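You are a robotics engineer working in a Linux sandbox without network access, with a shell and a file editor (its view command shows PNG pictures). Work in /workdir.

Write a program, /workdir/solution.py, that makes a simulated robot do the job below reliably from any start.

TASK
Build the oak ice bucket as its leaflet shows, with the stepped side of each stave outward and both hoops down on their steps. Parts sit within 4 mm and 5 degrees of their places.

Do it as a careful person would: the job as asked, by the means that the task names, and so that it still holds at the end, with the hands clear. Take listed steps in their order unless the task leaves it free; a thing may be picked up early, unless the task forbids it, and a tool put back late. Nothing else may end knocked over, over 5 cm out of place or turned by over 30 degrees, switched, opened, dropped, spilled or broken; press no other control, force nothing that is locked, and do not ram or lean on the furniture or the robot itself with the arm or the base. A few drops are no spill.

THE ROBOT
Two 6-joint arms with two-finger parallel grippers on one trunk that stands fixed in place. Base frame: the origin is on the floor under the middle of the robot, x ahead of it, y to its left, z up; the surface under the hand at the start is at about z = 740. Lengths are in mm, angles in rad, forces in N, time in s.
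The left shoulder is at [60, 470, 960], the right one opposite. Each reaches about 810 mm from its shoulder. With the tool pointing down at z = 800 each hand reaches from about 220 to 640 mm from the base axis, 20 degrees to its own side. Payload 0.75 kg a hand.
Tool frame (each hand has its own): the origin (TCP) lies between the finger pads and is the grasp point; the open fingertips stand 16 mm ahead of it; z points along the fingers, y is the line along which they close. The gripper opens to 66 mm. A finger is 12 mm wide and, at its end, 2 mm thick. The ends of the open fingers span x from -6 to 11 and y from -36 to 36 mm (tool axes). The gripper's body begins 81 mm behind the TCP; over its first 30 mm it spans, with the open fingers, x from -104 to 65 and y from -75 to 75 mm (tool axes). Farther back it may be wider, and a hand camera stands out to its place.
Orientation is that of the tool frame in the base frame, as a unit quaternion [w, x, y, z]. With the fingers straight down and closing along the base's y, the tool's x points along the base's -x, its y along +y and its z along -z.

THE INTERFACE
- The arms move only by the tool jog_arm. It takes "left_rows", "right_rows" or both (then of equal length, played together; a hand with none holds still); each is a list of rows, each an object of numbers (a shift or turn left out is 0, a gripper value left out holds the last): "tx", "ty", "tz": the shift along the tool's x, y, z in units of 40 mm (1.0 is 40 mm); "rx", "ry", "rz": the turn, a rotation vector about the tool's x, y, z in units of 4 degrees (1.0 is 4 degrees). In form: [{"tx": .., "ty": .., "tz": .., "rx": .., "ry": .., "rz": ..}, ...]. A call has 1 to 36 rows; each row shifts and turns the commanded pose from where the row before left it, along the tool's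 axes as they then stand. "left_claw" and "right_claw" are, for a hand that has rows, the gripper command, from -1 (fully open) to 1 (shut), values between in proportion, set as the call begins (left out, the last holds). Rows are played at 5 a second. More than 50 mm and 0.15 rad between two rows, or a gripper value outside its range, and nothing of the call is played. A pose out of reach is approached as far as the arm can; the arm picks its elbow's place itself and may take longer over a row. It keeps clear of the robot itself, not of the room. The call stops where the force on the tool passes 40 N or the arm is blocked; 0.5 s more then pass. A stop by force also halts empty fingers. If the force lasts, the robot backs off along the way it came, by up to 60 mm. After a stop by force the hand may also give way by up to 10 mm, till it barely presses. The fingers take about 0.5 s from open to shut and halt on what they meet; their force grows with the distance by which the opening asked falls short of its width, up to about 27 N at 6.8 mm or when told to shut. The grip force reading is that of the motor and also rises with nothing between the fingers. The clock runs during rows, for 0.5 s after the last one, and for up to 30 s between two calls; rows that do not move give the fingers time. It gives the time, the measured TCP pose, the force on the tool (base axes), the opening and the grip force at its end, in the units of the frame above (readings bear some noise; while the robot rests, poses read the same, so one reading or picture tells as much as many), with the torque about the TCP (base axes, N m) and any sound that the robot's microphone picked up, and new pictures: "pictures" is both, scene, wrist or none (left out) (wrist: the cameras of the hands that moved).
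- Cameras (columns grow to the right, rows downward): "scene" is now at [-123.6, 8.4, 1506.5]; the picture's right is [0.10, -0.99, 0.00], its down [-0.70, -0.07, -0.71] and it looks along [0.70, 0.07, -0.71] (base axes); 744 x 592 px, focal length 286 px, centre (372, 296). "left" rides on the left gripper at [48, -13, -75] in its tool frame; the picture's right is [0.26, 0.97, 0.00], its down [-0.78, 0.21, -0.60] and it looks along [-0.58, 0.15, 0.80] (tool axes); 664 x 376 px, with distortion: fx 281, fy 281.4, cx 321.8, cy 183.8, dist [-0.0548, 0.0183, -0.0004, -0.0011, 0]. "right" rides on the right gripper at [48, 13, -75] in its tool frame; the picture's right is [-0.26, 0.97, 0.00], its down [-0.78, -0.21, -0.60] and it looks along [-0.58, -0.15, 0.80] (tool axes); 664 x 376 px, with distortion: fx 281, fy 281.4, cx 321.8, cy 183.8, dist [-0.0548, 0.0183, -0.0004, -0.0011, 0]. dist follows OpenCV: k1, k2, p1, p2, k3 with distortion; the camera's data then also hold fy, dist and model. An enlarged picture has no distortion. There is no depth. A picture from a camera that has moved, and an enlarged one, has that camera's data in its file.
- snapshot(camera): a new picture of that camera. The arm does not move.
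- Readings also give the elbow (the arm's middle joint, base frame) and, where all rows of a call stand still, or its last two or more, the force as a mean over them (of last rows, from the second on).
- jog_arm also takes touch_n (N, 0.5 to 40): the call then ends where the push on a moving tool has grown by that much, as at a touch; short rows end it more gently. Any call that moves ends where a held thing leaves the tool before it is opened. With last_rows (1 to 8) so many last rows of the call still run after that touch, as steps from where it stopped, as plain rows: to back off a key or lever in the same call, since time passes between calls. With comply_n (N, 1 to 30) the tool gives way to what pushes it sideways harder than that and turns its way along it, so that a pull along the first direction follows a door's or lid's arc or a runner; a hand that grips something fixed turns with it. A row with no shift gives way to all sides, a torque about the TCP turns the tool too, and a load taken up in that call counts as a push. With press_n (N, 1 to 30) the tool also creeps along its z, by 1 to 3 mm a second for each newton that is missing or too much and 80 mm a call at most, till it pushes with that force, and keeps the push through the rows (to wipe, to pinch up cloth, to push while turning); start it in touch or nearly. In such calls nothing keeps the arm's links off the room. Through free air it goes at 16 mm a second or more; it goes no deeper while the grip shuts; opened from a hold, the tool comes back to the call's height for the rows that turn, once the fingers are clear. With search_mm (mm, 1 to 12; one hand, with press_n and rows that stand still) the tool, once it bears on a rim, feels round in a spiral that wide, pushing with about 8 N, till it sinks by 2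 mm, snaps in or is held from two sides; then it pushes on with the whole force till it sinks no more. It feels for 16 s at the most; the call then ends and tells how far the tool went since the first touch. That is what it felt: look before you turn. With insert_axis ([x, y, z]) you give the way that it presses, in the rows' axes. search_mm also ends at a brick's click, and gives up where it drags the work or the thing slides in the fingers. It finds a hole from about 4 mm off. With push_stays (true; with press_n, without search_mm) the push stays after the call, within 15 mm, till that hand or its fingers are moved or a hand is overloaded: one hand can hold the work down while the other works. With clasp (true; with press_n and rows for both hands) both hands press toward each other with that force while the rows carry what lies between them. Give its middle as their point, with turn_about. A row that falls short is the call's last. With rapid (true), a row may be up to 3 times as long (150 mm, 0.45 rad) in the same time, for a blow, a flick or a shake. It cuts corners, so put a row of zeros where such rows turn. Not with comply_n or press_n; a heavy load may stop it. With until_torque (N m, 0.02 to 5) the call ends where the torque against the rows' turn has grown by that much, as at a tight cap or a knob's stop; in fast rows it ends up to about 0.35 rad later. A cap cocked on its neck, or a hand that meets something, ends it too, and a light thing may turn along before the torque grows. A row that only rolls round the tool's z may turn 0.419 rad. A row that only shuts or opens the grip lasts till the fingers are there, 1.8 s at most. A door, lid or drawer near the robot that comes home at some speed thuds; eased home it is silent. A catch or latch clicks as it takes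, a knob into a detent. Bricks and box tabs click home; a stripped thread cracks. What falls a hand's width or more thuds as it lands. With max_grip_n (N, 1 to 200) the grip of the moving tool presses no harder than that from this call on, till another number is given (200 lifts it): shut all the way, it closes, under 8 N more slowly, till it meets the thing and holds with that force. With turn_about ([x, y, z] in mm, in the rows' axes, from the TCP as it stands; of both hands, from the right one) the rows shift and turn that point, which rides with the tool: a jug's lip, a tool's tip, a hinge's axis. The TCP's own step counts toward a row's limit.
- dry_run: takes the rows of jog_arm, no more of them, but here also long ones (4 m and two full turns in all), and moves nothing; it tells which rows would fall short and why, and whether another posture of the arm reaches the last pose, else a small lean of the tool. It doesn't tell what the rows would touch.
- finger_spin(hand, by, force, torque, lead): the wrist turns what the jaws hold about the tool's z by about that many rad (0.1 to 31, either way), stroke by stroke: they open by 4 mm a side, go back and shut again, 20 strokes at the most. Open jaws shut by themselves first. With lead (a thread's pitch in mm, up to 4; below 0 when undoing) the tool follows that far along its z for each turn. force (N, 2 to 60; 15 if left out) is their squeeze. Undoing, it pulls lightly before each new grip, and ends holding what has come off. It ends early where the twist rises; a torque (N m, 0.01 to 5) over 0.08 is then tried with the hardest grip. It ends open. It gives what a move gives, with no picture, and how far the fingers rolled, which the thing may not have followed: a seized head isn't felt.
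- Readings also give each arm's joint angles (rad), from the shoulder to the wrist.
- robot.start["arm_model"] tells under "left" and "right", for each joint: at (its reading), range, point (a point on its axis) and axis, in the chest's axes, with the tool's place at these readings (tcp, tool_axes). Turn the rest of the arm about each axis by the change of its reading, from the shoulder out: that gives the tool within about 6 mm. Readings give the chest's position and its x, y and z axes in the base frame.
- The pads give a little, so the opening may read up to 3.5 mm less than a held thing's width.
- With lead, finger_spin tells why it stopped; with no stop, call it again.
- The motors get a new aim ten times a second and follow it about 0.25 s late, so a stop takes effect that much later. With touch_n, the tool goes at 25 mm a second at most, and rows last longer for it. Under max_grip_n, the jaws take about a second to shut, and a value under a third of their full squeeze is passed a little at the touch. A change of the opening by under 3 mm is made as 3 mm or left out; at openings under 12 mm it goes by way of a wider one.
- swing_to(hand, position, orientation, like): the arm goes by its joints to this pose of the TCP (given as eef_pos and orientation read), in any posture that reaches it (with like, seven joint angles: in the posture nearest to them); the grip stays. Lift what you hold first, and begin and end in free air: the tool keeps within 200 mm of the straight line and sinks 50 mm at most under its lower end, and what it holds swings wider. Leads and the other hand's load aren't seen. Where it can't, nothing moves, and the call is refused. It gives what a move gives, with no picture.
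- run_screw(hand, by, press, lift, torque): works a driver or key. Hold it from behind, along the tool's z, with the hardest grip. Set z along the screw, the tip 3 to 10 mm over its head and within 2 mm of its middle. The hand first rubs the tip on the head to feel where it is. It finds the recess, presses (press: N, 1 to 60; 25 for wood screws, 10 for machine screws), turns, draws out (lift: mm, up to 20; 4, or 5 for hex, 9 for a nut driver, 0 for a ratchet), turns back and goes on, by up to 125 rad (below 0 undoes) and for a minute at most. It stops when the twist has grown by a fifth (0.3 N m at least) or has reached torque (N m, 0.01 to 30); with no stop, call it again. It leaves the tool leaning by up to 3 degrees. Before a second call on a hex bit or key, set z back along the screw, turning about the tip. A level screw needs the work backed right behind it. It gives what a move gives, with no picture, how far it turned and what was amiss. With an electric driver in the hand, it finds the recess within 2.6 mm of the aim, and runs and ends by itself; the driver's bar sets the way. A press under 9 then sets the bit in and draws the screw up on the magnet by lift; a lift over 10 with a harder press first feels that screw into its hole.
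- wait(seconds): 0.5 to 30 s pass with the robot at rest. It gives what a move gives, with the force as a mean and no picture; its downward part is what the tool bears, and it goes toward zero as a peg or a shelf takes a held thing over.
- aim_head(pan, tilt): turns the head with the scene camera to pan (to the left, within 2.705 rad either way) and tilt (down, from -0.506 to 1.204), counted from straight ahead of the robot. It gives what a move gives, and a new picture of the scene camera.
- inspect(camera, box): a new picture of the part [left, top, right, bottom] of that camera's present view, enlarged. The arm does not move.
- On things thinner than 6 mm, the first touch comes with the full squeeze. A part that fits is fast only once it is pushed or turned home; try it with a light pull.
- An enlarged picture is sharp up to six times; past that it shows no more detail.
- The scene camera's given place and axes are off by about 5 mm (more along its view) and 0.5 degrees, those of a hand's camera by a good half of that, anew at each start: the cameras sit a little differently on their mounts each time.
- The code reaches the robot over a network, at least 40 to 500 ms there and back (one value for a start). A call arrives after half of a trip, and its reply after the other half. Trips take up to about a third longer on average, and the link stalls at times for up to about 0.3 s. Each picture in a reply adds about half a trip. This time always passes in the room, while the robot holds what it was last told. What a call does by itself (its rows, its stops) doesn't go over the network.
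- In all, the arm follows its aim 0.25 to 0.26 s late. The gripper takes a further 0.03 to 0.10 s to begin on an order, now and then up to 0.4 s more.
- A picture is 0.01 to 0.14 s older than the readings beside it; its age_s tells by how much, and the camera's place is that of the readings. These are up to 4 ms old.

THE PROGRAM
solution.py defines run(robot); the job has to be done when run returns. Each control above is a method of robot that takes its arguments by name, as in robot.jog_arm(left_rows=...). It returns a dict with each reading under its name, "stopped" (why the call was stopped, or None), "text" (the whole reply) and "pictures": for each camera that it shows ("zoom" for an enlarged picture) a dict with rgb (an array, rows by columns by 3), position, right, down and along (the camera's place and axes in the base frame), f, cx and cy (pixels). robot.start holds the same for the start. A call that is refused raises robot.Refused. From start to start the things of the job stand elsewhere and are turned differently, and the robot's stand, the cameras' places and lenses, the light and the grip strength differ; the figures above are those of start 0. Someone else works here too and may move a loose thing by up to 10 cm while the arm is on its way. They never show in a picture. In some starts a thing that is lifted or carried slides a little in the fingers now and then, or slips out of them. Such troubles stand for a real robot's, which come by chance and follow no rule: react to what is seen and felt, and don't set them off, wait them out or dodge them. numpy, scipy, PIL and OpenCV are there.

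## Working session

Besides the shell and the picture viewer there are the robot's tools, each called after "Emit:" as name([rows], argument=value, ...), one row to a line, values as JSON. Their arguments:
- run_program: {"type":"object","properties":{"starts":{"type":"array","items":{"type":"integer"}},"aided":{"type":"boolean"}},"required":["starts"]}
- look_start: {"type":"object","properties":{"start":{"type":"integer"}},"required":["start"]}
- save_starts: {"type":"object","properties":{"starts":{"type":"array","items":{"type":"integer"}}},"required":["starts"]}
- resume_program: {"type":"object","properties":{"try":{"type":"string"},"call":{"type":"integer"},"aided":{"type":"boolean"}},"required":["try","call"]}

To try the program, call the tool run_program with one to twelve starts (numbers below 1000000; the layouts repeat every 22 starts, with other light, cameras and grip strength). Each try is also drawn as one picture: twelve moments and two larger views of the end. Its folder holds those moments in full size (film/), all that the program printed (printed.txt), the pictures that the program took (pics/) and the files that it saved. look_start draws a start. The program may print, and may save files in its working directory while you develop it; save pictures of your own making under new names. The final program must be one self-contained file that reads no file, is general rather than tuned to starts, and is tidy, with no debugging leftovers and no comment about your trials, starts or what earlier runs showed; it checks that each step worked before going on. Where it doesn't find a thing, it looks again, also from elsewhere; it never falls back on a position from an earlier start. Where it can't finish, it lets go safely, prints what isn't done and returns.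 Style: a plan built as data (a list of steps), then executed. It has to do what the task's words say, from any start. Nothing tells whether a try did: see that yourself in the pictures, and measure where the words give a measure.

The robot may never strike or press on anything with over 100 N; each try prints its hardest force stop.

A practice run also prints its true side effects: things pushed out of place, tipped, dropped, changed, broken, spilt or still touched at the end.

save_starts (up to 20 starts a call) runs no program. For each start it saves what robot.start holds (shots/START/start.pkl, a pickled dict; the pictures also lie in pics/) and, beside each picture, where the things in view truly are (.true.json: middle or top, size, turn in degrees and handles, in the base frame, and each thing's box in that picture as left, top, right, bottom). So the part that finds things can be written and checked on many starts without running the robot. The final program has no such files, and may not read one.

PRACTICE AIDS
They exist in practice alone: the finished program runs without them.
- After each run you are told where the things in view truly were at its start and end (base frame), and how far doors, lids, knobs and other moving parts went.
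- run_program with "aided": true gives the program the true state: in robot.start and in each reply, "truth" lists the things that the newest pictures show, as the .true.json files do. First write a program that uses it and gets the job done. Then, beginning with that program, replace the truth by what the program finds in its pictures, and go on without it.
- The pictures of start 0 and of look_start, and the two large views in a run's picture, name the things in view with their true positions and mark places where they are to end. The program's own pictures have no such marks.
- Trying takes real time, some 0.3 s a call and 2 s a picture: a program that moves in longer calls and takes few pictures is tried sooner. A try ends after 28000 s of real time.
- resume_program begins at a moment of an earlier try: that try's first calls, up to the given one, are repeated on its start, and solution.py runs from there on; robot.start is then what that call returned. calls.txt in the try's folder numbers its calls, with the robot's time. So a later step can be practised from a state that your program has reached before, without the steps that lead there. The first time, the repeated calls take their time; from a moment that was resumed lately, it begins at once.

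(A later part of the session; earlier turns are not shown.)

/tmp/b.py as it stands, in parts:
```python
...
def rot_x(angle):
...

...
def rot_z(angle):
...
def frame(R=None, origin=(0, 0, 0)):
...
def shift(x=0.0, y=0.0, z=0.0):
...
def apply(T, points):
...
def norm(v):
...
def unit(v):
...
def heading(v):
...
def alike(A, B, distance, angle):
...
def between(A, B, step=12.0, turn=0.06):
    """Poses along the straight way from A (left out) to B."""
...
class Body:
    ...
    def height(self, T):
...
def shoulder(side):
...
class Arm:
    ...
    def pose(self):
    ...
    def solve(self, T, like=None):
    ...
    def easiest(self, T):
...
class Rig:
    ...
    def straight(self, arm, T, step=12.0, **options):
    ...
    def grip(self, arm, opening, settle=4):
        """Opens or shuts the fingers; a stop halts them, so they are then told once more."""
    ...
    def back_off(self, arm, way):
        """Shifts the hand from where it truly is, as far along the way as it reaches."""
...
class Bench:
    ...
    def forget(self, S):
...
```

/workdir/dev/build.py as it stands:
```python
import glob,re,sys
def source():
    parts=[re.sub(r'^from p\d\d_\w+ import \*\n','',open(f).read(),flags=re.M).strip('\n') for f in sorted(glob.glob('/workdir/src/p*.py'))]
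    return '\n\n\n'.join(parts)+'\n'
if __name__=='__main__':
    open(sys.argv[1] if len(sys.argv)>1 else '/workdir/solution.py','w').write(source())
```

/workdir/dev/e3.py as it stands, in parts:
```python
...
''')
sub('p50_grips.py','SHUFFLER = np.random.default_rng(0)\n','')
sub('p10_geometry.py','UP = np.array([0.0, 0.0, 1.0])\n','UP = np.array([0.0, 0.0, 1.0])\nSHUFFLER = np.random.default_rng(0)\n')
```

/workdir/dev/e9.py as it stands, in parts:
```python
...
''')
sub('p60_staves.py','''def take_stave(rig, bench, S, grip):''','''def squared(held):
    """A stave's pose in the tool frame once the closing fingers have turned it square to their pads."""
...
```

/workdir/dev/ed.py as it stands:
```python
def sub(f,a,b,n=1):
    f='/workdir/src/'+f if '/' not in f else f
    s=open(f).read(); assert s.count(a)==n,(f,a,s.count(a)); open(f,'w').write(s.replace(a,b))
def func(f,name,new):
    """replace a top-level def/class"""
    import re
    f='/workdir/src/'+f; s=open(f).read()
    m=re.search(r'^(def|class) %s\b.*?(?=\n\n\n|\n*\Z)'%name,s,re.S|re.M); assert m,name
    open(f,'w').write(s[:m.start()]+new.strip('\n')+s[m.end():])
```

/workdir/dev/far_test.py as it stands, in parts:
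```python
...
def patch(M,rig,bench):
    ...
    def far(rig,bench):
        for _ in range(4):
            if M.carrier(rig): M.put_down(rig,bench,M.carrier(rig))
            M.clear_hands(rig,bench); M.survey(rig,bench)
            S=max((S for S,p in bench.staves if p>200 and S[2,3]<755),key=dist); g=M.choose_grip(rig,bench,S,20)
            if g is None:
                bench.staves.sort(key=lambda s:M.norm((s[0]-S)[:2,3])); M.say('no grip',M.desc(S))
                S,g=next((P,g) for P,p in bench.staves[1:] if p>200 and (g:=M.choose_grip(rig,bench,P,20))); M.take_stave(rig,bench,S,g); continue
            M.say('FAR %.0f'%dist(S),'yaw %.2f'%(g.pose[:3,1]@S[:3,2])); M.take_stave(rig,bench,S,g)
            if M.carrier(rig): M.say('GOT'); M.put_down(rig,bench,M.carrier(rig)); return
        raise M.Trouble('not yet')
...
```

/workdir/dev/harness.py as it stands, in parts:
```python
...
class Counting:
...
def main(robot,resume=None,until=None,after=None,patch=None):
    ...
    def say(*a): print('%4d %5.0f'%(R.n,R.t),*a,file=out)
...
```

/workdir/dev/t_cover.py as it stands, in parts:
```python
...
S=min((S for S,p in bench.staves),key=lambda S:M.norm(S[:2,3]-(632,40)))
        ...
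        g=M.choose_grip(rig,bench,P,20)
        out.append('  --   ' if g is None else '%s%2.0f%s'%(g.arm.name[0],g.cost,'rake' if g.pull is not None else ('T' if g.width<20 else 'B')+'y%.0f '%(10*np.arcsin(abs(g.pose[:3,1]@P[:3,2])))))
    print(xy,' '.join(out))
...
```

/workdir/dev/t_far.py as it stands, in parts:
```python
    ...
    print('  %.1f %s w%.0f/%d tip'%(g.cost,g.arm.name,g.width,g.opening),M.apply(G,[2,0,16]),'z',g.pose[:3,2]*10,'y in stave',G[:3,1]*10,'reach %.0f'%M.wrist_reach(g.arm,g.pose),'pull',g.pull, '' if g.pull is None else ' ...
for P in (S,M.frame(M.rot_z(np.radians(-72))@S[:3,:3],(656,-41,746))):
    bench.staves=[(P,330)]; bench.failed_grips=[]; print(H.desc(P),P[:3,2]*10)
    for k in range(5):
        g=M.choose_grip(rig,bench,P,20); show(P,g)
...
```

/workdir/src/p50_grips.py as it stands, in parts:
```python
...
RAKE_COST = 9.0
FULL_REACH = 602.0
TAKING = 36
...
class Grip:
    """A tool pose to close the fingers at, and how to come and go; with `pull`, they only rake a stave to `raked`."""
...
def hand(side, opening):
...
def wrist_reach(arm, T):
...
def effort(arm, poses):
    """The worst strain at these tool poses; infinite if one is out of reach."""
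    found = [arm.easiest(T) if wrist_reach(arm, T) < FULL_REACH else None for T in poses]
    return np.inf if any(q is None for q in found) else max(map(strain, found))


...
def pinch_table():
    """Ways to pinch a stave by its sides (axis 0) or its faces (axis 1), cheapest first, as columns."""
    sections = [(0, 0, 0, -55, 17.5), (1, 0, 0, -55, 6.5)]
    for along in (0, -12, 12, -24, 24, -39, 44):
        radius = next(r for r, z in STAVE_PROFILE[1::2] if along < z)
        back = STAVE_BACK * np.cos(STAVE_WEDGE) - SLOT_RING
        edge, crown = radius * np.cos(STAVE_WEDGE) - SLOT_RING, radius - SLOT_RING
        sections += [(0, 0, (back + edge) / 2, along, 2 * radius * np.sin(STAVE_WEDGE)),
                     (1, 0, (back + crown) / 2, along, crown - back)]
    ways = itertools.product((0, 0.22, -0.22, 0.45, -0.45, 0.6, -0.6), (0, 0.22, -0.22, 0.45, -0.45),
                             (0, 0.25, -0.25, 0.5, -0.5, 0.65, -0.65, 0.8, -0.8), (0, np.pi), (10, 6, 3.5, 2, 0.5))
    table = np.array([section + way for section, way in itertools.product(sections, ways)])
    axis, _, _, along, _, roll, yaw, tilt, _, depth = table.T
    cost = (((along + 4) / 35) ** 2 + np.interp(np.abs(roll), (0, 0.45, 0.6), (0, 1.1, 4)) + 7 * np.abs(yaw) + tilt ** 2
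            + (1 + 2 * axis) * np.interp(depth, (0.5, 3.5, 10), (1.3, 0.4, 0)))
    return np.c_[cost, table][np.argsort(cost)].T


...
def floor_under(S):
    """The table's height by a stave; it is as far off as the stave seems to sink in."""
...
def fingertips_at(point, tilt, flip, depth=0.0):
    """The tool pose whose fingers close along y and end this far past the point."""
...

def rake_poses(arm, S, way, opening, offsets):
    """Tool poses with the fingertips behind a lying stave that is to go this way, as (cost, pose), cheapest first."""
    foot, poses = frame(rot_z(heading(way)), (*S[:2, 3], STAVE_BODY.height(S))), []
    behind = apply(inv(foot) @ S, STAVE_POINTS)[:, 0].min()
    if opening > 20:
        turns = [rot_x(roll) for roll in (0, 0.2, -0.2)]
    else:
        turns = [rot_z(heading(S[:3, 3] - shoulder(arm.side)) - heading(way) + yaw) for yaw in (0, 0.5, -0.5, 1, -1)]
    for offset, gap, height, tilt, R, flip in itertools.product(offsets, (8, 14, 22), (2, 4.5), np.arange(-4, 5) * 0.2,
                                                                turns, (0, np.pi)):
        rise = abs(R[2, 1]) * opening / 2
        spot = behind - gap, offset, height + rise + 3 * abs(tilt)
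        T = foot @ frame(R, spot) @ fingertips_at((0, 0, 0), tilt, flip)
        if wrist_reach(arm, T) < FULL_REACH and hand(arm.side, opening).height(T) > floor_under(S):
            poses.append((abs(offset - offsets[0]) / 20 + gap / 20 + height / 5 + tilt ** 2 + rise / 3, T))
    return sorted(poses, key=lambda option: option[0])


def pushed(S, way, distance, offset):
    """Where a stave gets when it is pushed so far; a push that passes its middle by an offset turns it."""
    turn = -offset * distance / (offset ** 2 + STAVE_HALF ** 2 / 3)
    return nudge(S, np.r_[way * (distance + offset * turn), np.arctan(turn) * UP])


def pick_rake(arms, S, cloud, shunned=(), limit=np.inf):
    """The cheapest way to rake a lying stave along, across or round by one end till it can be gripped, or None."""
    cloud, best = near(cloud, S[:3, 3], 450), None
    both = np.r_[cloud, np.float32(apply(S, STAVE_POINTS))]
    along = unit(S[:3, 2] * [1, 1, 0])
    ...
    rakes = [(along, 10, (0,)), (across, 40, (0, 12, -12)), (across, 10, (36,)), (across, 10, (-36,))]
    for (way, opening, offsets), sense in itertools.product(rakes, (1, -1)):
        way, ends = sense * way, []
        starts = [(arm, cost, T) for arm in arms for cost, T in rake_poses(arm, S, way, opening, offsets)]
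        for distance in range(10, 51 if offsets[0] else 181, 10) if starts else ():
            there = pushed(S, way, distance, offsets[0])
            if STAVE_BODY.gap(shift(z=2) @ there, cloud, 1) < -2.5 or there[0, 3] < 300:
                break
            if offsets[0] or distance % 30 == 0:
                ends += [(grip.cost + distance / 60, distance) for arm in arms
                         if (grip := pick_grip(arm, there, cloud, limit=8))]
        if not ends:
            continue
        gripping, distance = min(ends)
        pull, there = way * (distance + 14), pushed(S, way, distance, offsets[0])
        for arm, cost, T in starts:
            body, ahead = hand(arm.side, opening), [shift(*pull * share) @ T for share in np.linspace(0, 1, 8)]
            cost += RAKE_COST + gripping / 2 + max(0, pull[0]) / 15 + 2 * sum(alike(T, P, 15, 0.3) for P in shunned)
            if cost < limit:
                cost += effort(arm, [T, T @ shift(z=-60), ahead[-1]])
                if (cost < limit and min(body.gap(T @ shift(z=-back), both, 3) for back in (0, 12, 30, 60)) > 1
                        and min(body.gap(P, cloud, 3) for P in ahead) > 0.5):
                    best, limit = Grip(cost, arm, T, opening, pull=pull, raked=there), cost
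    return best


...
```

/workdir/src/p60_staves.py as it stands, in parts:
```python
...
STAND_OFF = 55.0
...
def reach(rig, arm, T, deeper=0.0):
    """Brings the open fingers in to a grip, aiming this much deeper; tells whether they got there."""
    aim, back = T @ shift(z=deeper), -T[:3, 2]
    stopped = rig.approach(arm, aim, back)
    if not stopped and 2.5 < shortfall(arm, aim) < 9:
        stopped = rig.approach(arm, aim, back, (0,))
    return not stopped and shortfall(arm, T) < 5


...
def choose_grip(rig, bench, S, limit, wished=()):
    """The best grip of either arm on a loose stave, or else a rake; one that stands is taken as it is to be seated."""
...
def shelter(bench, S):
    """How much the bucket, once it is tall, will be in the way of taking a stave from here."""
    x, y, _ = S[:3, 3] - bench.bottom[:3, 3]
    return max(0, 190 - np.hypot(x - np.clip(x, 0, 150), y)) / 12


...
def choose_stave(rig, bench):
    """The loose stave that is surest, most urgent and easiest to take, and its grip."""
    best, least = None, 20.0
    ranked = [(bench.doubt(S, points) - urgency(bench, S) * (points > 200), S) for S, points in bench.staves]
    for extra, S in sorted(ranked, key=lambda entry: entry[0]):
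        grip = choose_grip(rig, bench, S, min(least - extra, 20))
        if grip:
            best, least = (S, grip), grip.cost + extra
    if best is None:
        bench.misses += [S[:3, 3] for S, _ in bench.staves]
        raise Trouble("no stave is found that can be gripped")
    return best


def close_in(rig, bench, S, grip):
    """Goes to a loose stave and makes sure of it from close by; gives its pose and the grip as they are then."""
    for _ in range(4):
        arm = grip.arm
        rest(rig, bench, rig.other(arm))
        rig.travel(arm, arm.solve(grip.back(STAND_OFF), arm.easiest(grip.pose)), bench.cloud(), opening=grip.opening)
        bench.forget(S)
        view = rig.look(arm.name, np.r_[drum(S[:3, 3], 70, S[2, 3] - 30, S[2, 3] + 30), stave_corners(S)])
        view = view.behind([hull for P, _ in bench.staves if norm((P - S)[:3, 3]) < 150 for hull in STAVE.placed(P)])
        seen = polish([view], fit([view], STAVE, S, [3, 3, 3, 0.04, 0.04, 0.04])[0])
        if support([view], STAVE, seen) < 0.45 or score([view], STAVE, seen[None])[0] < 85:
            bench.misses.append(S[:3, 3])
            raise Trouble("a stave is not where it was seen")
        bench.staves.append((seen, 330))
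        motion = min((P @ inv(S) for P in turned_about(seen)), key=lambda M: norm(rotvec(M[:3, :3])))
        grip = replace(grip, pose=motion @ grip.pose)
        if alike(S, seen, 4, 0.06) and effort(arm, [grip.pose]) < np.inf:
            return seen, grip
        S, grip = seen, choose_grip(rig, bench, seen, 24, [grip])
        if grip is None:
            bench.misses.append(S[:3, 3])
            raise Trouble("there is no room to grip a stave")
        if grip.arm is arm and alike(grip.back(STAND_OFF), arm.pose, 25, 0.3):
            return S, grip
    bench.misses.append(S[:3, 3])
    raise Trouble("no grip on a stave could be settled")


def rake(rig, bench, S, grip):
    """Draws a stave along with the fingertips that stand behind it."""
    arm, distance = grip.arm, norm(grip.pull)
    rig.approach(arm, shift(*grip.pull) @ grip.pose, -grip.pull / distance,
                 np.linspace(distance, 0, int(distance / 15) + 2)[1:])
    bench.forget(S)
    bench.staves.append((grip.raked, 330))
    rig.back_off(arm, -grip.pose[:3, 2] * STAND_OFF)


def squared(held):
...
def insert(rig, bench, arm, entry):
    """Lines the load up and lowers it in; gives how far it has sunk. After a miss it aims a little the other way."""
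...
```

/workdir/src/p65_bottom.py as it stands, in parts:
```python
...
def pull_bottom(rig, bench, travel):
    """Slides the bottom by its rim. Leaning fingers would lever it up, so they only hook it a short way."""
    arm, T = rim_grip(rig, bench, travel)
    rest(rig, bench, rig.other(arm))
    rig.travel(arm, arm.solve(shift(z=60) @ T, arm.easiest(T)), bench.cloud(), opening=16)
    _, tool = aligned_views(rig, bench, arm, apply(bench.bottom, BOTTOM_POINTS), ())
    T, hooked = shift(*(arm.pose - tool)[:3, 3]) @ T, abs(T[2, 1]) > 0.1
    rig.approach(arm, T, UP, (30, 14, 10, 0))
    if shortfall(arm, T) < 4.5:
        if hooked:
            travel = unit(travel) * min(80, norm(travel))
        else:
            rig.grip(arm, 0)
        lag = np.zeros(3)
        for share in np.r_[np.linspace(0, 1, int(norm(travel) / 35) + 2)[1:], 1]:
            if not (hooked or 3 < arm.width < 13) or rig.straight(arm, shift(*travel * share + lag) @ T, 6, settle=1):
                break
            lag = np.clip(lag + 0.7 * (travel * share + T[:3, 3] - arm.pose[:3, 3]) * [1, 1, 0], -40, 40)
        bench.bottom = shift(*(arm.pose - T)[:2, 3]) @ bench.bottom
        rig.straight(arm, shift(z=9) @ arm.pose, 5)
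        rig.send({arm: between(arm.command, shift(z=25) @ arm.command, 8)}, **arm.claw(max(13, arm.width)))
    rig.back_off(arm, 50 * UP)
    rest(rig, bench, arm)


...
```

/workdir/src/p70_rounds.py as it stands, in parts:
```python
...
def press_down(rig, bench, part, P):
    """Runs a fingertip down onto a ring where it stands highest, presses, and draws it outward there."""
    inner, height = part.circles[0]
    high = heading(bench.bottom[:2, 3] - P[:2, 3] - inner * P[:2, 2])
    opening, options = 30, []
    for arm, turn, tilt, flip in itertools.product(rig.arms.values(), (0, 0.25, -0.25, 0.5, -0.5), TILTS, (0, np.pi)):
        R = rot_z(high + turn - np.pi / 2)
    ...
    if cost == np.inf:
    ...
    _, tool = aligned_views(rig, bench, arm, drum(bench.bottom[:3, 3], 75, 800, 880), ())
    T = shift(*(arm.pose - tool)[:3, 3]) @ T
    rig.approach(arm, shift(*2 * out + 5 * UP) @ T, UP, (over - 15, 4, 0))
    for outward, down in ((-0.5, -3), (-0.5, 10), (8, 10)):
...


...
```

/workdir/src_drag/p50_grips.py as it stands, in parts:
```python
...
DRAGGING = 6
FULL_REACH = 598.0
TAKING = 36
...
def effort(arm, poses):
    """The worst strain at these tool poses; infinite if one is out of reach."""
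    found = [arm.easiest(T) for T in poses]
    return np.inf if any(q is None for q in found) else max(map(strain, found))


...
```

```bash
cd /workdir; python - <<'E'
import sys,re; sys.path.insert(0,'dev')
from ed import *
sub('p50_grips.py','FULL_REACH = 602.0','FULL_REACH = 598.0')
sub('p50_grips.py','''    found = [arm.easiest(T) if wrist_reach(arm, T) < FULL_REACH else None for T in poses]
''','''    found = [arm.easiest(T) for T in poses]
''')
func('p50_grips.py','rake_poses','''
def rake_poses(arm, S, way, opening, offsets):
    """Tool poses from which the fingertips take a lying stave along this way, as (cost, pose), cheapest first.

    They stand a gap behind the stave; with a gap below 0 they come to bear on its top, which is less sure.
    """
    foot, poses = frame(rot_z(heading(way)), (*S[:2, 3], STAVE_BODY.height(S))), []
    behind = apply(inv(foot) @ S, STAVE_POINTS)[:, 0].min()
    gaps = [gap for gap in (22, 14, 8, 2, -5, -14, -50, -82, -100) if gap > 2 * behind + 15]
    if opening > 20:
        turns = [rot_x(roll) @ rot_z(yaw) for roll in (0, 0.2, -0.2) for yaw in (0, np.pi)]
    else:
        turns = [rot_z(heading(S[:3, 3] - shoulder(arm.side)) - heading(way) + yaw) for yaw in (0, 0.5, -0.5, 1, -1)]
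    for offset, gap, R, tilt, flip in itertools.product(offsets, gaps, turns, (0, 0.25, 0.5, 0.7, 0.85), (0, np.pi)):
        rise = abs(R[2, 1]) * opening / 2
        T = foot @ frame(R, (behind - gap, offset, 2 + rise + 4 * tilt)) @ fingertips_at((0, 0, 0), -tilt, flip)
        if wrist_reach(arm, T) < FULL_REACH:
            doubt = np.interp(gap, (-100, -82, -14, 2, 8, 22), (5, 3, 3, 1, 0.4, 1.1))
            poses.append((doubt + abs(offset - offsets[0]) / 20 + tilt ** 2 + rise / 3, T))
    return sorted(poses, key=lambda option: option[0])


def hover_height(body, T, S):
    """How far over the pose T the hand has to stay to be clear of the stave at S and of the table."""
    points = np.float32(apply(S, STAVE_POINTS))
    return next((z for z in np.arange(0, 21, 2.5)
                 if body.height(T) + z > floor_under(S) and body.gap(shift(z=z) @ T, points, 3) > 1), np.inf)
''')
sub('p50_grips.py','''            body, ahead = hand(arm.side, opening), [shift(*pull * share) @ T for share in np.linspace(0, 1, 8)]
            cost += RAKE_COST + gripping / 2 + max(0, pull[0]) / 15 + 2 * sum(alike(T, P, 15, 0.3) for P in shunned)
            if cost < limit:
                cost += effort(arm, [T, T @ shift(z=-60), ahead[-1]])
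                if (cost < limit and min(body.gap(T @ shift(z=-back), both, 3) for back in (0, 12, 30, 60)) > 1
                        and min(body.gap(P, cloud, 3) for P in ahead) > 0.5):
                    best, limit = Grip(cost, arm, T, opening, pull=pull, raked=there), cost
''','''            body = hand(arm.side, opening)
            cost += RAKE_COST + gripping / 2 + max(0, pull[0]) / 15
            if cost >= limit or (height := hover_height(body, T, S)) == np.inf:
                continue
            start, end = shift(z=height) @ T, shift(*pull) @ T
            cost += height / 8 + 2 * sum(alike(start, P, 15, 0.3) for P in shunned)
            cost += effort(arm, [start @ shift(z=-60), start, shift(*6 * way) @ T, end])
            if (cost < limit and min(body.gap(start @ shift(z=-back), both, 3) for back in (0, 12, 30, 60)) > 1
                    and min(body.gap(P, cloud, 3) for P in [T] + between(T, end, 20)) > 0.5):
                best, limit = Grip(cost, arm, start, opening, pull=pull - height * UP, raked=there), cost
''')
sub('p50_grips.py','''            if offsets[0] or distance % 30 == 0:
''','''            if distance >= 20 if offsets[0] else distance % 30 == 0:
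''')
sub('p50_grips.py','way * (distance + 14)','way * (distance + 10)')
func('p60_staves.py','rake','''
def rake(rig, bench, S, grip):
    """Lowers the fingertips behind a stave or onto it, and draws it along."""
    for way in (6 * unit(grip.pull * [1, 1, 0]) + grip.pull * UP, grip.pull):
        rig.straight(grip.arm, shift(*way) @ grip.pose, 4, settle=1)
    bench.forget(S)
    bench.vacated.append(apply(S, STAVE_BODY.vertices))
    bench.staves.append((grip.raked, 330))
    rig.back_off(grip.arm, unit(UP - grip.pose[:3, 2]) * STAND_OFF)
''')
sub('p60_staves.py','''    aim, back = T @ shift(z=deeper), -T[:3, 2]
''','''    aim, back = T @ shift(z=deeper), -T[:3, 2]
    if arm.solve(aim) is None:
        aim = T
''')
sub('p60_staves.py','aiming this much deeper; tells','aiming up to this much deeper; tells')
sub('p60_staves.py','best, least = None, 20.0','best, least = None, 28.0')
sub('p60_staves.py','min(least - extra, 20)','min(least - extra, 24)')
sub('p60_staves.py','choose_grip(rig, bench, seen, 24, [grip])','choose_grip(rig, bench, seen, 26, [grip])')
E
sed -i 's/choose_grip(rig,bench,P,20)/choose_grip(rig,bench,P,24)/' dev/t_cover.py dev/t_far.py; sed -i 's/bench,S,20)/bench,S,24)/' dev/far_test.py; sed -i "s/'rake' if g.pull is not None/'R%-3.0f'%g.pull[2] if g.pull is not None/" dev/t_cover.py; sed -i 's/(656,-41,746))):/(656,-41,746)),M.frame(M.rot_z(np.radians(-83))@S[:3,:3],(667,-53,746))):/; s/range(5)/range(4)/' dev/t_far.py
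export OPENBLAS_NUM_THREADS=1; (timeout 500 python dev/t_cover.py 0 > /tmp/c0 & timeout 500 python dev/t_far.py > /tmp/c1; wait); cat /tmp/c0; cut -c1-150 /tmp/c1 | sed 's/y in stave[^]]*]//'
```

```text
(600, 30) l 4By2  r 5By0  r 6By2  l 2By0  l 2By0  l10By4  r 4By0  l 4By0  l 2By0 
(632, 36) l 5By2  r 5By0  r11Ty4  l 3By0  l 3By0  l14R-8  l13R0   l 6By2  l 2By0 
(656, -43) r 6By2  r 3By0  r 8By4  r19R-15 r15R-8  r 3By0  r 4By0  r15R-8  l 6Ty0 
(680, 20) l11Ty4    --      --    l17R-10 l18R-8    --      --    l19R-15 l 4By0 
cpu 3.4526880600277776
[632.8  39.9 745.7] yaw 103 tilt 89 ny 1.00 [9.8 2.2 0.1]
  11.5 left w18/46 tip [ -0.2  -0.4 -54.7] z [ 7.  -1.6 -7. ]  reach 554 pull None 
  13.5 left w18/46 tip [ -0.2  -0.4 -54.7] z [ 7.  -1.6 -7. ]  reach 554 pull None 
  15.5 left w18/46 tip [ -0.2  -0.4 -54.7] z [ 7.  -1.6 -7. ]  reach 554 pull None 
  17.5 left w18/46 tip [ -0.2  -0.4 -54.7] z [ 7.  -1.6 -7. ]  reach 554 pull None 
[656. -41. 746.] yaw 31 tilt 89 ny 1.00 [ 5.1 -8.6  0.1]
  12.1 left w18/46 tip [  0.2  -0.4 -54.7] z [ 6. -4. -7.]  reach 584 pull None 
  14.1 left w18/46 tip [  0.2  -0.4 -54.7] z [ 6. -4. -7.]  reach 584 pull None 
  15.3 right w8/10 tip [-0.   6.8 70.1] z [ 6.1  4.4 -6.6]  reach 575 pull [-35.8  60.1  -7.5] end reach 578
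  16.1 left w18/46 tip [  0.2  -0.4 -54.7] z [ 6. -4. -7.]  reach 584 pull None 
[667. -53. 746.] yaw 20 tilt 89 ny 1.00 [ 3.4 -9.4  0.1]
  18.1 right w8/10 tip [13.2 12.2 36.1] z [ 6.2  4.3 -6.6]  reach 581 pull [-56.5 -20.3 -12.5] end reach 524
  18.1 right w8/10 tip [13.2 12.2 36.1] z [ 6.2  4.3 -6.6]  reach 583 pull [-56.5 -20.3 -12.5] end reach 526
  20.1 right w8/10 tip [13.2 12.2 36.1] z [ 6.2  4.3 -6.6]  reach 581 pull [-56.5 -20.3 -12.5] end reach 524
  20.1 right w8/10 tip [13.2 12.2 36.1] z [ 6.2  4.3 -6.6]  reach 583 pull [-56.5 -20.3 -12.5] end reach 526
```

```bash
cd /workdir; python - <<'E'
import sys,re; sys.path.insert(0,'dev')
from ed import *
sub('p60_staves.py','np.clip(x, 0, 150), y)','np.clip(x, 0, 260), y)')
sub('p50_grips.py','''            + (1 + 2 * axis) * np.interp(depth, (0.5, 3.5, 10), (1.3, 0.4, 0)))''','''            + (1 + 2 * axis) * np.interp(depth, (0.5, 3.5, 10), (1.3, 0.4, 0))
            + 4 * (along < SHOULDER) * (depth < 5) * tilt ** 2)''')
E
ls runs/032_start60/ck | sort -n | tr '\n' ' '
cat > solution.py <<'E'
import sys,os; sys.path.insert(0,'/workdir/dev')
import harness,far_test,numpy as np
def patch(M,rig,bench):
    far_test.patch(M,rig,bench); M.survey_spot=lambda bench:np.array([590,10,760.])
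def run(robot):
    if os.getcwd().endswith('62'): harness.main(robot,until=3)
    else: harness.main(robot,resume=('032_start60',175),patch=patch,until=4)
E
```

```text
0.pkl 59.pkl 61.pkl 68.pkl 76.pkl 100.pkl 116.pkl 121.pkl 145.pkl 160.pkl 165.pkl 175.pkl 180.pkl 203.pkl 205.pkl 222.pkl 227.pkl 229.pkl 234.pkl 
```

Emit:
resume_program(try="032_start60", call=175, aided=true)

```text
start 60: the program ran to its end; ended at 550 s after 64 calls; force stops 0; side effects: none; picture: runs/033_start60/film.png
truly, at the start (base frame, mm): bucket bottom middle [590.0, -92.0, 753.0], turned -124.0 degrees; oak stave middle [376.0, 258.0, 747.0], turned -15.0 degrees; oak stave middle [473.0, 283.0, 752.0], turned -4.0 degrees; oak stave middle [618.0, 203.0, 766.0], turned -120.0 degrees; oak stave middle [464.0, 318.0, 760.0], turned -91.0 degrees; oak stave middle [336.0, 120.0, 747.0], turned 136.0 degrees; oak stave middle [514.0, 83.0, 771.0], turned -87.0 degrees; oak stave middle [632.0, 36.0, 747.0], turned -78.0 degrees; oak stave middle [535.0, 139.0, 771.0], turned -85.0 degrees; oak stave middle [583.0, 260.0, 812.0], turned -91.0 degrees; oak stave middle [411.0, 234.0, 770.0], turned 89.0 degrees; oak stave middle [548.0, 216.0, 755.0], turned 6.0 degrees; oak stave middle [611.0, 358.0, 746.0], turned 164.0 degrees; black hoop middle [587.0, -290.0, 757.0], turned -90.0 degrees; brass hoop middle [366.0, -455.0, 757.0], turned -81.0 degrees; steel liner middle [555.0, -462.0, 802.0], turned 15.0 degrees
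truly, at the end (base frame, mm): bucket bottom middle [371.0, -48.0, 753.0], turned -126.0 degrees; oak stave middle [376.0, 258.0, 747.0], turned -15.0 degrees; oak stave middle [473.0, 283.0, 752.0], turned -4.0 degrees; oak stave middle [618.0, 203.0, 766.0], turned -120.0 degrees; oak stave middle [464.0, 318.0, 760.0], turned -91.0 degrees; oak stave middle [336.0, 120.0, 747.0], turned 136.0 degrees; oak stave middle [466.0, 166.0, 771.0], turned 96.0 degrees; oak stave middle [532.0, -20.0, 748.0], turned 80.0 degrees; oak stave middle [536.0, 135.0, 771.0], turned -77.0 degrees; oak stave middle [582.0, 260.0, 812.0], turned -91.0 degrees; oak stave middle [411.0, 234.0, 770.0], turned 89.0 degrees; oak stave middle [548.0, 216.0, 755.0], turned 6.0 degrees; oak stave middle [611.0, 358.0, 746.0], turned 164.0 degrees; black hoop middle [587.0, -290.0, 757.0], turned -90.0 degrees; brass hoop middle [366.0, -455.0, 757.0], turned -81.0 degrees; steel liner middle [555.0, -462.0, 802.0], turned 15.0 degrees
filled 0 mounted 0 t 550 calls 239 cpu 32 rss 230
```

Emit:
resume_program(try="029_start62", call=118)

```text
start 62: the program crashed; ended at 211 s after 0 calls; force stops 0; side effects: none; picture: runs/034_start62/film.png
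truly, at the start (base frame, mm): bucket bottom middle [524.0, -18.0, 753.0], turned 110.0 degrees; oak stave middle [432.0, 358.0, 746.0], turned -173.0 degrees; oak stave middle [489.0, 435.0, 746.0], turned -153.0 degrees; oak stave middle [376.0, 223.0, 747.0], turned 85.0 degrees; oak stave middle [363.0, 173.0, 746.0], turned -97.0 degrees; oak stave middle [566.0, 286.0, 771.0], turned 26.0 degrees; oak stave middle [523.0, 269.0, 754.0], turned 179.0 degrees; oak stave middle [618.0, 300.0, 809.0], turned -70.0 degrees; oak stave middle [614.0, 375.0, 746.0], turned 142.0 degrees; oak stave middle [641.0, 285.0, 812.0], turned -93.0 degrees; oak stave middle [672.0, 174.0, 765.0], turned -94.0 degrees; oak stave middle [445.0, 173.0, 755.0], turned -11.0 degrees; oak stave middle [575.0, 147.0, 771.0], turned -102.0 degrees; black hoop middle [614.0, -223.0, 757.0], turned -91.0 degrees; brass hoop middle [458.0, -382.0, 757.0], turned -91.0 degrees; steel liner middle [620.0, -388.0, 802.0], turned -91.0 degrees
truly, at the end (base frame, mm): bucket bottom middle [617.0, 9.0, 753.0], turned 111.0 degrees; oak stave middle [432.0, 358.0, 746.0], turned -173.0 degrees; oak stave middle [489.0, 435.0, 746.0], turned -153.0 degrees; oak stave middle [376.0, 223.0, 747.0], turned 85.0 degrees; oak stave middle [363.0, 173.0, 746.0], turned -97.0 degrees; oak stave middle [566.0, 286.0, 771.0], turned 26.0 degrees; oak stave middle [523.0, 269.0, 754.0], turned 179.0 degrees; oak stave middle [618.0, 300.0, 809.0], turned -70.0 degrees; oak stave middle [614.0, 375.0, 746.0], turned 142.0 degrees; oak stave middle [641.0, 285.0, 812.0], turned -93.0 degrees; oak stave middle [672.0, 174.0, 765.0], turned -94.0 degrees; oak stave middle [445.0, 173.0, 755.0],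 turned -11.0 degrees; oak stave middle [575.0, 147.0, 771.0], turned -102.0 degrees; black hoop middle [614.0, -223.0, 757.0], turned -91.0 degrees; brass hoop middle [458.0, -382.0, 757.0], turned -91.0 degrees; steel liner middle [620.0, -388.0, 802.0], turned -91.0 degrees
Traceback (most recent call last):
  File "solution.py", line 6, in run
    if os.getcwd().endswith('62'): harness.main(robot,until=3)
                                   ~~~~~~~~~~~~^^^^^^^^^^^^^^^
  File "/workdir/dev/harness.py", line 49, in main
    else: rig,bench=M.Rig(R),M.Bench()
                    ~~~~~^^^
  File "main.py", line 1165, in __init__
    self.arms = {name: Arm(name, robot.start) for name in SIDE}
                       ~~~^^^^^^^^^^^^^^^^^^^
  File "main.py", line 1064, in __init__
    self.given_mount = inv(forward(self.side, self.reading)) @ given_pose(start["pictures"][name])
                                                                          ~~~~~~~~~~~~~~~~~^^^^^^
KeyError: 'left'
```

```bash
cd /workdir; cat runs/033_start60/trace.txt | grep -E "FAR|GOT|RAKED|PRINT|STOP|shut|no grip|Error|> take|reach" | sed 's/ tilt [0-9]* ny/ ny/' | cut -c1-140; echo; cat runs/034_start62/trace.txt | grep -E "PRINT|STOP|shut|bottom|rim|reach|Error" | cut -c1-140
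```

```text
 184   410 FAR 738 yaw 0.96
 184   410 > take_stave [668.3 -51.7 745.1] yaw 19 ny 1.00 Grip(18.4 right w8/10 z[ 6  4 -7]) pull [-56.7 -19.6 -12.5]
 192   440     reach right [-0.5 -0.4  0.1 -0.1 -0.2  0.3]
 192   440     reach right [-0.5 -0.4  1.9 -0.1 -0.2  0.3]
 202   463 FAR 728 yaw -0.93
 202   463 > take_stave [659.  -56.5 745.2] yaw 12 ny 1.00 Grip(15.6 right w8/10 z[ 6  4 -7]) pull [-58.6 -13.  -10. ]
 210   491     reach right [-1.4  0.2  0.9  0.2 -0.3  0. ]
 210   491     reach right [-1.4  0.2  2.7  0.2 -0.3  0. ]
 220   509 FAR 689 yaw 0.00
 220   509 > take_stave [614.7 -62.  745.6] yaw -8 ny 1.00 Grip(4.7 right w35/51 z[ 1  7 -7])
 228   527     reach right [-0.6 -0.5 -1.9  0.  -0.1  0.1]
 228   527     reach right [-0.6 -0.5 -0.1  0.  -0.1  0.1]
 229   529     shut right 33.5
 233   534 GOT
```

```bash
cd /workdir; cat > solution.py <<'E'
import sys,os; sys.path.insert(0,'/workdir/dev')
import harness
def run(robot):
    for c in ('left','right','scene'): robot.start['pictures'].update(robot.snapshot(camera=c)['pictures'])
    harness.main(robot,until=3)
E
```

```text
(no output)
```

Emit:
resume_program(try="029_start62", call=118)

```text
start 62: the program ran to its end; ended at 736 s after 274 calls; force stops 0; side effects: none; picture: runs/035_start62/film.png
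truly, at the start (base frame, mm): bucket bottom middle [524.0, -18.0, 753.0], turned 110.0 degrees; oak stave middle [432.0, 358.0, 746.0], turned -173.0 degrees; oak stave middle [489.0, 435.0, 746.0], turned -153.0 degrees; oak stave middle [376.0, 223.0, 747.0], turned 85.0 degrees; oak stave middle [363.0, 173.0, 746.0], turned -97.0 degrees; oak stave middle [566.0, 286.0, 771.0], turned 26.0 degrees; oak stave middle [523.0, 269.0, 754.0], turned 179.0 degrees; oak stave middle [618.0, 300.0, 809.0], turned -70.0 degrees; oak stave middle [614.0, 375.0, 746.0], turned 142.0 degrees; oak stave middle [641.0, 285.0, 812.0], turned -93.0 degrees; oak stave middle [672.0, 174.0, 765.0], turned -94.0 degrees; oak stave middle [445.0, 173.0, 755.0], turned -11.0 degrees; oak stave middle [575.0, 147.0, 771.0], turned -102.0 degrees; black hoop middle [614.0, -223.0, 757.0], turned -91.0 degrees; brass hoop middle [458.0, -382.0, 757.0], turned -91.0 degrees; steel liner middle [620.0, -388.0, 802.0], turned -91.0 degrees
truly, at the end (base frame, mm): bucket bottom middle [431.0, 17.0, 753.0], turned 109.0 degrees; oak stave middle [432.0, 358.0, 746.0], turned -173.0 degrees; oak stave middle [489.0, 435.0, 746.0], turned -153.0 degrees; oak stave middle [375.0, 223.0, 747.0], turned 86.0 degrees; oak stave middle [362.0, 173.0, 746.0], turned -97.0 degrees; oak stave middle [565.0, 290.0, 771.0], turned 26.0 degrees; oak stave middle [521.0, 273.0, 754.0], turned 178.0 degrees; oak stave middle [617.0, 304.0, 809.0], turned -71.0 degrees; oak stave middle [614.0, 376.0, 746.0], turned 142.0 degrees; oak stave middle [640.0, 288.0, 812.0], turned -94.0 degrees; oak stave middle [672.0, 176.0, 764.0], turned -95.0 degrees; oak stave middle [443.0, 178.0, 755.0],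 turned -12.0 degrees; oak stave middle [572.0, 151.0, 771.0], turned -102.0 degrees; black hoop middle [614.0, -223.0, 757.0], turned -91.0 degrees; brass hoop middle [458.0, -382.0, 757.0], turned -91.0 degrees; steel liner middle [620.0, -388.0, 802.0], turned -91.0 degrees
filled 0 mounted 0 t 735 calls 271 cpu 36 rss 250
```

```bash
cd /workdir; cat runs/035_start62/trace.txt | grep -E "PRINT|STOP|shut| bottom|rim|reach|Error|lane|> take" | cut -c1-140
```

```text
  60   336 bottom [619.   10.2 766.2] yaw -9 tilt 0 ny 0.00
  69   348 ===== bringing the bottom within reach cpu 15
  70   348 bottom [619.   10.2 766.2] yaw -9 tilt 0 ny 0.00
  70   348 < lane ([445.2  10.2], ()) cpu0.0
  70   348 < rim_grip (left, [545.4  28.2 769. ] yaw -105 tilt 155 ny -0.34) cpu0.1
  79   368     reach left [-0.5 -0.  -0.7 -0.4 -0.1 -0.1]
  90   388 bottom [618.3  10.8 766.2] yaw -9 tilt 0 ny 0.00
  90   388 < lane ([445.2  10.8], ()) cpu0.0
  90   388 < rim_grip (left, [544.2  27.1 769.7] yaw -102 tilt 158 ny -0.34) cpu0.1
  97   403     reach left [-0.2 -0.6 -1.1  0.  -0.1  0.4]
 108   422 bottom [616.9  11.5 766.2] yaw 20 tilt 0 ny 0.00
 108   422 < lane ([445.2  11.5], ()) cpu0.0
 108   422 < rim_grip (left, [542.9  28.4 769.7] yaw -103 tilt 158 ny -0.34) cpu0.1
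 115   438     reach left [ 0.5 -2.8 -3.7  0.7  0.1 -0.2]
 119   446 bottom [616.7  11.4 766.2] yaw 20 tilt 0 ny 0.00
 119   446 < lane ([445.2  11.4], ()) cpu0.0
 119   446 < rim_grip (left, [542.7  28.5 769.7] yaw -103 tilt 158 ny -0.34) cpu0.1
 126   460     reach left [ 1.5 -0.9  0.9  0.6 -0.  -0.2]
 137   480 bottom [612.9  13.4 766.2] yaw -41 tilt 0 ny 0.00
 137   480 < lane ([445.2  13.4], ()) cpu0.0
 137   480 < rim_grip (left, [539.4  32.2 769.7] yaw -104 tilt 158 ny -0.34) cpu0.1
 144   495     reach left [-1.2  1.1  0.1 -0.3 -0.1  0. ]
 155   514 bottom [611.7  14.2 766.2] yaw -132 tilt 0 ny -0.00
 155   514 < lane ([445.2  14.2], ()) cpu0.0
 155   514 < rim_grip (left, [538.3  33.4 769.7] yaw -104 tilt 158 ny -0.34) cpu0.1
 162   530     reach left [-1.   0.2  1.3 -0.1 -0.  -0.3]
 173   549 bottom [608.5  15.8 766.2] yaw -72 tilt 0 ny 0.00
 173   549 < lane ([445.2  15.8], ()) cpu0.0
 173   549 < rim_grip (left, [535.4  36.2 769.7] yaw -105 tilt 158 ny -0.34) cpu0.1
 180   564     reach left [-0.6  0.7  0.8 -0.1  0.   0. ]
 191   584 bottom [605.2  17.5 766.2] yaw 167 tilt 0 ny -0.00
 191   584 < lane ([445.2  17.5], ()) cpu0.0
 191   584 < rim_grip (left, [532.3  38.8 769.7] yaw -106 tilt 158 ny -0.34) cpu0.1
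 198   599     reach left [-0.8 -0.1  1.9 -0.1  0.   0.1]
 207   618 PRINT bringing the bottom within reach: the bottom could not be brought within reach 
 213   622 bottom [604.2  18.  766.2] yaw 17 tilt 0 ny 0.00
 214   622 bottom [604.3  17.9 766.2] yaw 17 tilt 0 ny 0.00
 214   622 < lane ([445.2  17.9], ()) cpu0.0
 214   622 < rim_grip (left, [531.6  39.6 769.7] yaw -106 tilt 158 ny -0.34) cpu0.1
 221   638     reach left [ 0.  -1.7 -1.7  0.3 -0.1  0.1]
 232   658 bottom [603.8  18.2 766.2] yaw 137 tilt 0 ny -0.00
 232   658 < lane ([445.2  18.2], ()) cpu0.0
 232   658 < rim_grip (left, [531.1  40.  769.7] yaw -106 tilt 158 ny -0.34) cpu0.1
 239   673     reach left [-2.8  0.8  1.6 -0.2 -0.5 -0.2]
 250   692 bottom [602.5  19.  766.2] yaw 76 tilt 0 ny 0.00
 250   692 < lane ([445.2  19. ], ()) cpu0.0
 250   692 < rim_grip (left, [533.    3.7 773.6] yaw 106 tilt 156 ny 0.00) cpu0.1
 257   707     reach left [-2.5 -0.8 -2.   0.2 -0.3  0.4]
 258   709     shut left 7.8
 271   735 bottom [432.2  16.1 766.2] yaw -101 tilt 0 ny -0.00
 271   735 < lane ([432.2  16.1], ()) cpu0.0
```

```bash
cd /workdir; python - <<'E'
import sys,re; sys.path.insert(0,'dev')
from ed import *
sub('p65_bottom.py','''        if hooked:
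            travel = unit(travel) * min(80, norm(travel))
        else:
            rig.grip(arm, 0)
        lag = np.zeros(3)
''','''        lag = -14.0 * hooked * UP
        if hooked:
            travel = unit(travel) * min(80, norm(travel))
            rig.straight(arm, shift(*lag) @ T, 4)
        else:
            rig.grip(arm, 0)
''')
E
sed -n '1p;190,192p' runs/035_start62/calls.txt; tail -1 runs/035_start62/calls.txt; ls runs/035_start62/ck | sort -n | tr '\n' ' '
cat > solution.py <<'E'
import sys,os; sys.path.insert(0,'/workdir/dev')
import harness
def patch(M,rig,bench):
    st=M.Rig.straight
    def st2(s,arm,T,*a,**k):
        r=st(s,arm,T,*a,**k); M.say('   to',T[:3,3],'at',arm.pose[:3,3]); return r
    M.Rig.straight=st2
def run(robot):
    harness.main(robot,resume=('035_start62',69),until=3,patch=patch)
E
```

```text
1 0.9 s swing_to
190 348.0 s inspect
191 352.0 s inspect
192 355.3 s jog_arm
392 735.9 s inspect
0.pkl 60.pkl 62.pkl 69.pkl 207.pkl 271.pkl 
```

Emit:
resume_program(try="035_start62", call=190)

```text
start 62: the program ran to its end; ended at 465 s after 58 calls; force stops 0; side effects: none; picture: runs/036_start62/film.png
truly, at the start (base frame, mm): bucket bottom middle [524.0, -18.0, 753.0], turned 110.0 degrees; oak stave middle [432.0, 358.0, 746.0], turned -173.0 degrees; oak stave middle [489.0, 435.0, 746.0], turned -153.0 degrees; oak stave middle [376.0, 223.0, 747.0], turned 85.0 degrees; oak stave middle [363.0, 173.0, 746.0], turned -97.0 degrees; oak stave middle [566.0, 286.0, 771.0], turned 26.0 degrees; oak stave middle [523.0, 269.0, 754.0], turned 179.0 degrees; oak stave middle [618.0, 300.0, 809.0], turned -70.0 degrees; oak stave middle [614.0, 375.0, 746.0], turned 142.0 degrees; oak stave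 middle [641.0, 285.0, 812.0], turned -93.0 degrees; oak stave middle [672.0, 174.0, 765.0], turned -94.0 degrees; oak stave middle [445.0, 173.0, 755.0], turned -11.0 degrees; oak stave middle [575.0, 147.0, 771.0], turned -102.0 degrees; black hoop middle [614.0, -223.0, 757.0], turned -91.0 degrees; brass hoop middle [458.0, -382.0, 757.0], turned -91.0 degrees; steel liner middle [620.0, -388.0, 802.0], turned -91.0 degrees
truly, at the end (base frame, mm): bucket bottom middle [444.0, 20.0, 753.0], turned 115.0 degrees; oak stave middle [432.0, 358.0, 746.0], turned -173.0 degrees; oak stave middle [489.0, 435.0, 746.0], turned -153.0 degrees; oak stave middle [376.0, 223.0, 747.0], turned 85.0 degrees; oak stave middle [362.0, 173.0, 746.0], turned -97.0 degrees; oak stave middle [566.0, 287.0, 771.0], turned 26.0 degrees; oak stave middle [522.0, 271.0, 754.0], turned 178.0 degrees; oak stave middle [618.0, 302.0, 809.0], turned -71.0 degrees; oak stave middle [614.0, 375.0, 746.0], turned 142.0 degrees; oak stave middle [641.0, 286.0, 812.0], turned -94.0 degrees; oak stave middle [672.0, 174.0, 764.0], turned -94.0 degrees; oak stave middle [444.0, 176.0, 755.0], turned -12.0 degrees; oak stave middle [573.0, 149.0, 771.0], turned -102.0 degrees; black hoop middle [614.0, -223.0, 757.0], turned -91.0 degrees; brass hoop middle [458.0, -382.0, 757.0], turned -91.0 degrees; steel liner middle [620.0, -388.0, 802.0], turned -91.0 degrees
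filled 0 mounted 0 t 465 calls 127 cpu 7 rss 218
```

```bash
cd /workdir; cat runs/036_start62/trace.txt | grep -E "PRINT|STOP|shut| bottom|rim|reach|Error| to " | cut -c1-120 | head -40
```

```text
  69   348 ===== bringing the bottom within reach cpu 2
  70   348 bottom [619.   10.2 766.2] yaw -9 tilt 0 ny 0.00
  70   348 < rim_grip (left, [545.4  28.1 769. ] yaw -105 tilt 155 ny -0.34) cpu0.1
  76   362    to [546.7  26.2 800.7] at [549.3  26.2 802.8]
  77   363    to [546.7  26.2 784.7] at [544.9  25.2 785.5]
  78   364    to [546.7  26.2 780.7] at [544.1  28.3 775.1]
  79   366    to [546.7  26.2 770.7] at [545.8  26.5 770.9]
  79   366     reach left [-0.1  0.8 -0.5 -0.4  0.   0. ]
  80   368    to [546.7  26.2 756.7] at [548.   24.1 768.8]
  81   370    to [520.   26.2 756.7] at [538.8  32.7 771.8]
  82   372    to [480.2  21.6 756.7] at [483.1  17.5 763. ]
  83   374    to [460.7  27.7 756.7] at [463.4  25.9 758.7]
  84   375    to [463.   27.8 756.7] at [463.8  26.6 758.2]
  85   377    to [463.8  26.6 767.2] at [466.9  25.5 771.1]
  91   388 bottom [603.8  15.8 766.2] yaw 49 tilt 0 ny 0.00
  91   388 < rim_grip (left, [530.2  34.4 769.7] yaw -104 tilt 158 ny -0.34) cpu0.1
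  95   398    to [530.9  32.2 800. ] at [533.7  31.7 806.9]
  96   400    to [530.9  32.2 784. ] at [530.8  34.  782.1]
  97   401    to [530.9  32.2 780. ] at [529.8  34.9 775.4]
  98   403    to [530.9  32.2 770. ] at [531.8  31.4 771.2]
  98   403     reach left [ 0.6 -1.4 -0.7  0.  -0.  -0.3]
  99   405    to [530.9  32.2 756. ] at [533.   30.6 768.8]
 100   407    to [504.2  32.2 756. ] at [522.1  39.5 767.2]
 101   409    to [465.1  27.  756. ] at [494.5  43.2 767. ]
 102   412    to [426.5  19.3 756. ] at [461.7  40.3 765.8]
 103   413    to [419.   13.6 756. ] at [455.1  37.5 765.9]
 104   416    to [455.1  37.5 774.9] at [454.3  35.9 774.7]
 109   427 bottom [525.6  24.2 766.2] yaw 51 tilt 0 ny 0.00
 109   427 < rim_grip (left, [456.1  39.3 773.7] yaw -99 tilt 172 ny 0.00) cpu0.2
 113   437    to [458.8  37.6 804.8] at [460.4  36.6 808.6]
 114   438    to [458.8  37.6 788.8] at [457.8  38.4 788.7]
 115   440    to [458.8  37.6 784.8] at [456.3  39.9 781.7]
 116   441    to [458.8  37.6 774.8] at [458.4  39.5 775.1]
 116   441     reach left [-1.8  0.7 -0.6 -0.6 -0.2 -0.4]
 117   443     shut left 8.2
 118   445    to [432.   34.2 774.8] at [448.6  42.9 774.8]
 119   447    to [393.6  24.8 774.8] at [419.8  41.8 775. ]
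 120   450    to [356.6  13.9 774.8] at [390.7  33.7 776.5]
 121   451    to [348.    9.6 774.8] at [382.1  28.7 775.6]
 122   454    to [382.1  28.7 784.6] at [376.4  28.7 777.5]
```

```bash
cd /workdir; cp src/p65_bottom.py /tmp/p65_hook.py; cp src/p65_bottom.py dev/p65_hook.py; python - <<'E'
import sys,re; sys.path.insert(0,'dev')
from ed import *
sub('p65_bottom.py','''        lag = -14.0 * hooked * UP
        if hooked:
            travel = unit(travel) * min(80, norm(travel))
            rig.straight(arm, shift(*lag) @ T, 4)
        else:
            rig.grip(arm, 0)
''','''        lag = np.zeros(3)
        if abs(T[2, 1]) > 0.1:
            travel, lag = unit(travel) * min(80, norm(travel)), -12 * UP
            rig.straight(arm, shift(*lag) @ T, 4)
        rig.grip(arm, 0)
''')
sub('p65_bottom.py','not (hooked or 3 < arm.width < 13) or','not 3 < arm.width < 15 or')
sub('p65_bottom.py','''    T, hooked = shift(*(arm.pose - tool)[:3, 3]) @ T, abs(T[2, 1]) > 0.1
''','''    T = shift(*(arm.pose - tool)[:3, 3]) @ T
''')
sub('p65_bottom.py','max(13, arm.width)','arm.width + 5')
sub('p65_bottom.py','Leaning fingers would lever it up, so they only hook it a short way.','Leaning fingers hold less well, so they bear down and go only a short way.')
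E
```

```text
(no output)
```

Emit:
resume_program(try="035_start62", call=190)

```text
start 62: the program ran to its end; ended at 432 s after 41 calls; force stops 0; side effects: none; picture: runs/037_start62/film.png
truly, at the start (base frame, mm): bucket bottom middle [524.0, -18.0, 753.0], turned 110.0 degrees; oak stave middle [432.0, 358.0, 746.0], turned -173.0 degrees; oak stave middle [489.0, 435.0, 746.0], turned -153.0 degrees; oak stave middle [376.0, 223.0, 747.0], turned 85.0 degrees; oak stave middle [363.0, 173.0, 746.0], turned -97.0 degrees; oak stave middle [566.0, 286.0, 771.0], turned 26.0 degrees; oak stave middle [523.0, 269.0, 754.0], turned 179.0 degrees; oak stave middle [618.0, 300.0, 809.0], turned -70.0 degrees; oak stave middle [614.0, 375.0, 746.0], turned 142.0 degrees; oak stave middle [641.0, 285.0, 812.0], turned -93.0 degrees; oak stave middle [672.0, 174.0, 765.0], turned -94.0 degrees; oak stave middle [445.0, 173.0, 755.0], turned -11.0 degrees; oak stave middle [575.0, 147.0, 771.0], turned -102.0 degrees; black hoop middle [614.0, -223.0, 757.0], turned -91.0 degrees; brass hoop middle [458.0, -382.0, 757.0], turned -91.0 degrees; steel liner middle [620.0, -388.0, 802.0], turned -91.0 degrees
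truly, at the end (base frame, mm): bucket bottom middle [443.0, 31.0, 753.0], turned 114.0 degrees; oak stave middle [432.0, 358.0, 746.0], turned -173.0 degrees; oak stave middle [489.0, 435.0, 746.0], turned -153.0 degrees; oak stave middle [374.0, 224.0, 747.0], turned 87.0 degrees; oak stave middle [361.0, 174.0, 746.0], turned -96.0 degrees; oak stave middle [566.0, 290.0, 771.0], turned 25.0 degrees; oak stave middle [521.0, 275.0, 754.0], turned 177.0 degrees; oak stave middle [618.0, 304.0, 809.0], turned -72.0 degrees; oak stave middle [614.0, 376.0, 746.0], turned 142.0 degrees; oak stave middle [640.0, 287.0, 812.0], turned -95.0 degrees; oak stave middle [672.0, 175.0, 764.0], turned -95.0 degrees; oak stave middle [443.0, 179.0, 755.0], turned -12.0 degrees; oak stave middle [571.0, 152.0, 771.0], turned -103.0 degrees; black hoop middle [614.0, -223.0, 757.0], turned -91.0 degrees; brass hoop middle [458.0, -382.0, 757.0], turned -91.0 degrees; steel liner middle [620.0, -388.0, 802.0], turned -91.0 degrees
filled 0 mounted 0 t 431 calls 110 cpu 5 rss 212
```

```bash
cd /workdir; cat runs/037_start62/trace.txt | grep -E "PRINT|STOP|shut| bottom|rim|Error" | cut -c1-120 | head -20
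```

```text
  69   348 ===== bringing the bottom within reach cpu 2
  70   348 bottom [619.   10.2 766.2] yaw -9 tilt 0 ny 0.00
  70   348 < rim_grip (left, [545.4  28.1 769. ] yaw -105 tilt 155 ny -0.34) cpu0.1
  81   370     shut left 14.8
  91   393 bottom [543.5  21.1 766.2] yaw -8 tilt 0 ny 0.00
  91   393 < rim_grip (left, [473.9  35.6 773.7] yaw -98 tilt 172 ny 0.00) cpu0.2
  99   409     shut left 7.8
 110   431 bottom [444.5  30.6 766.2] yaw -95 tilt 0 ny -0.00
```

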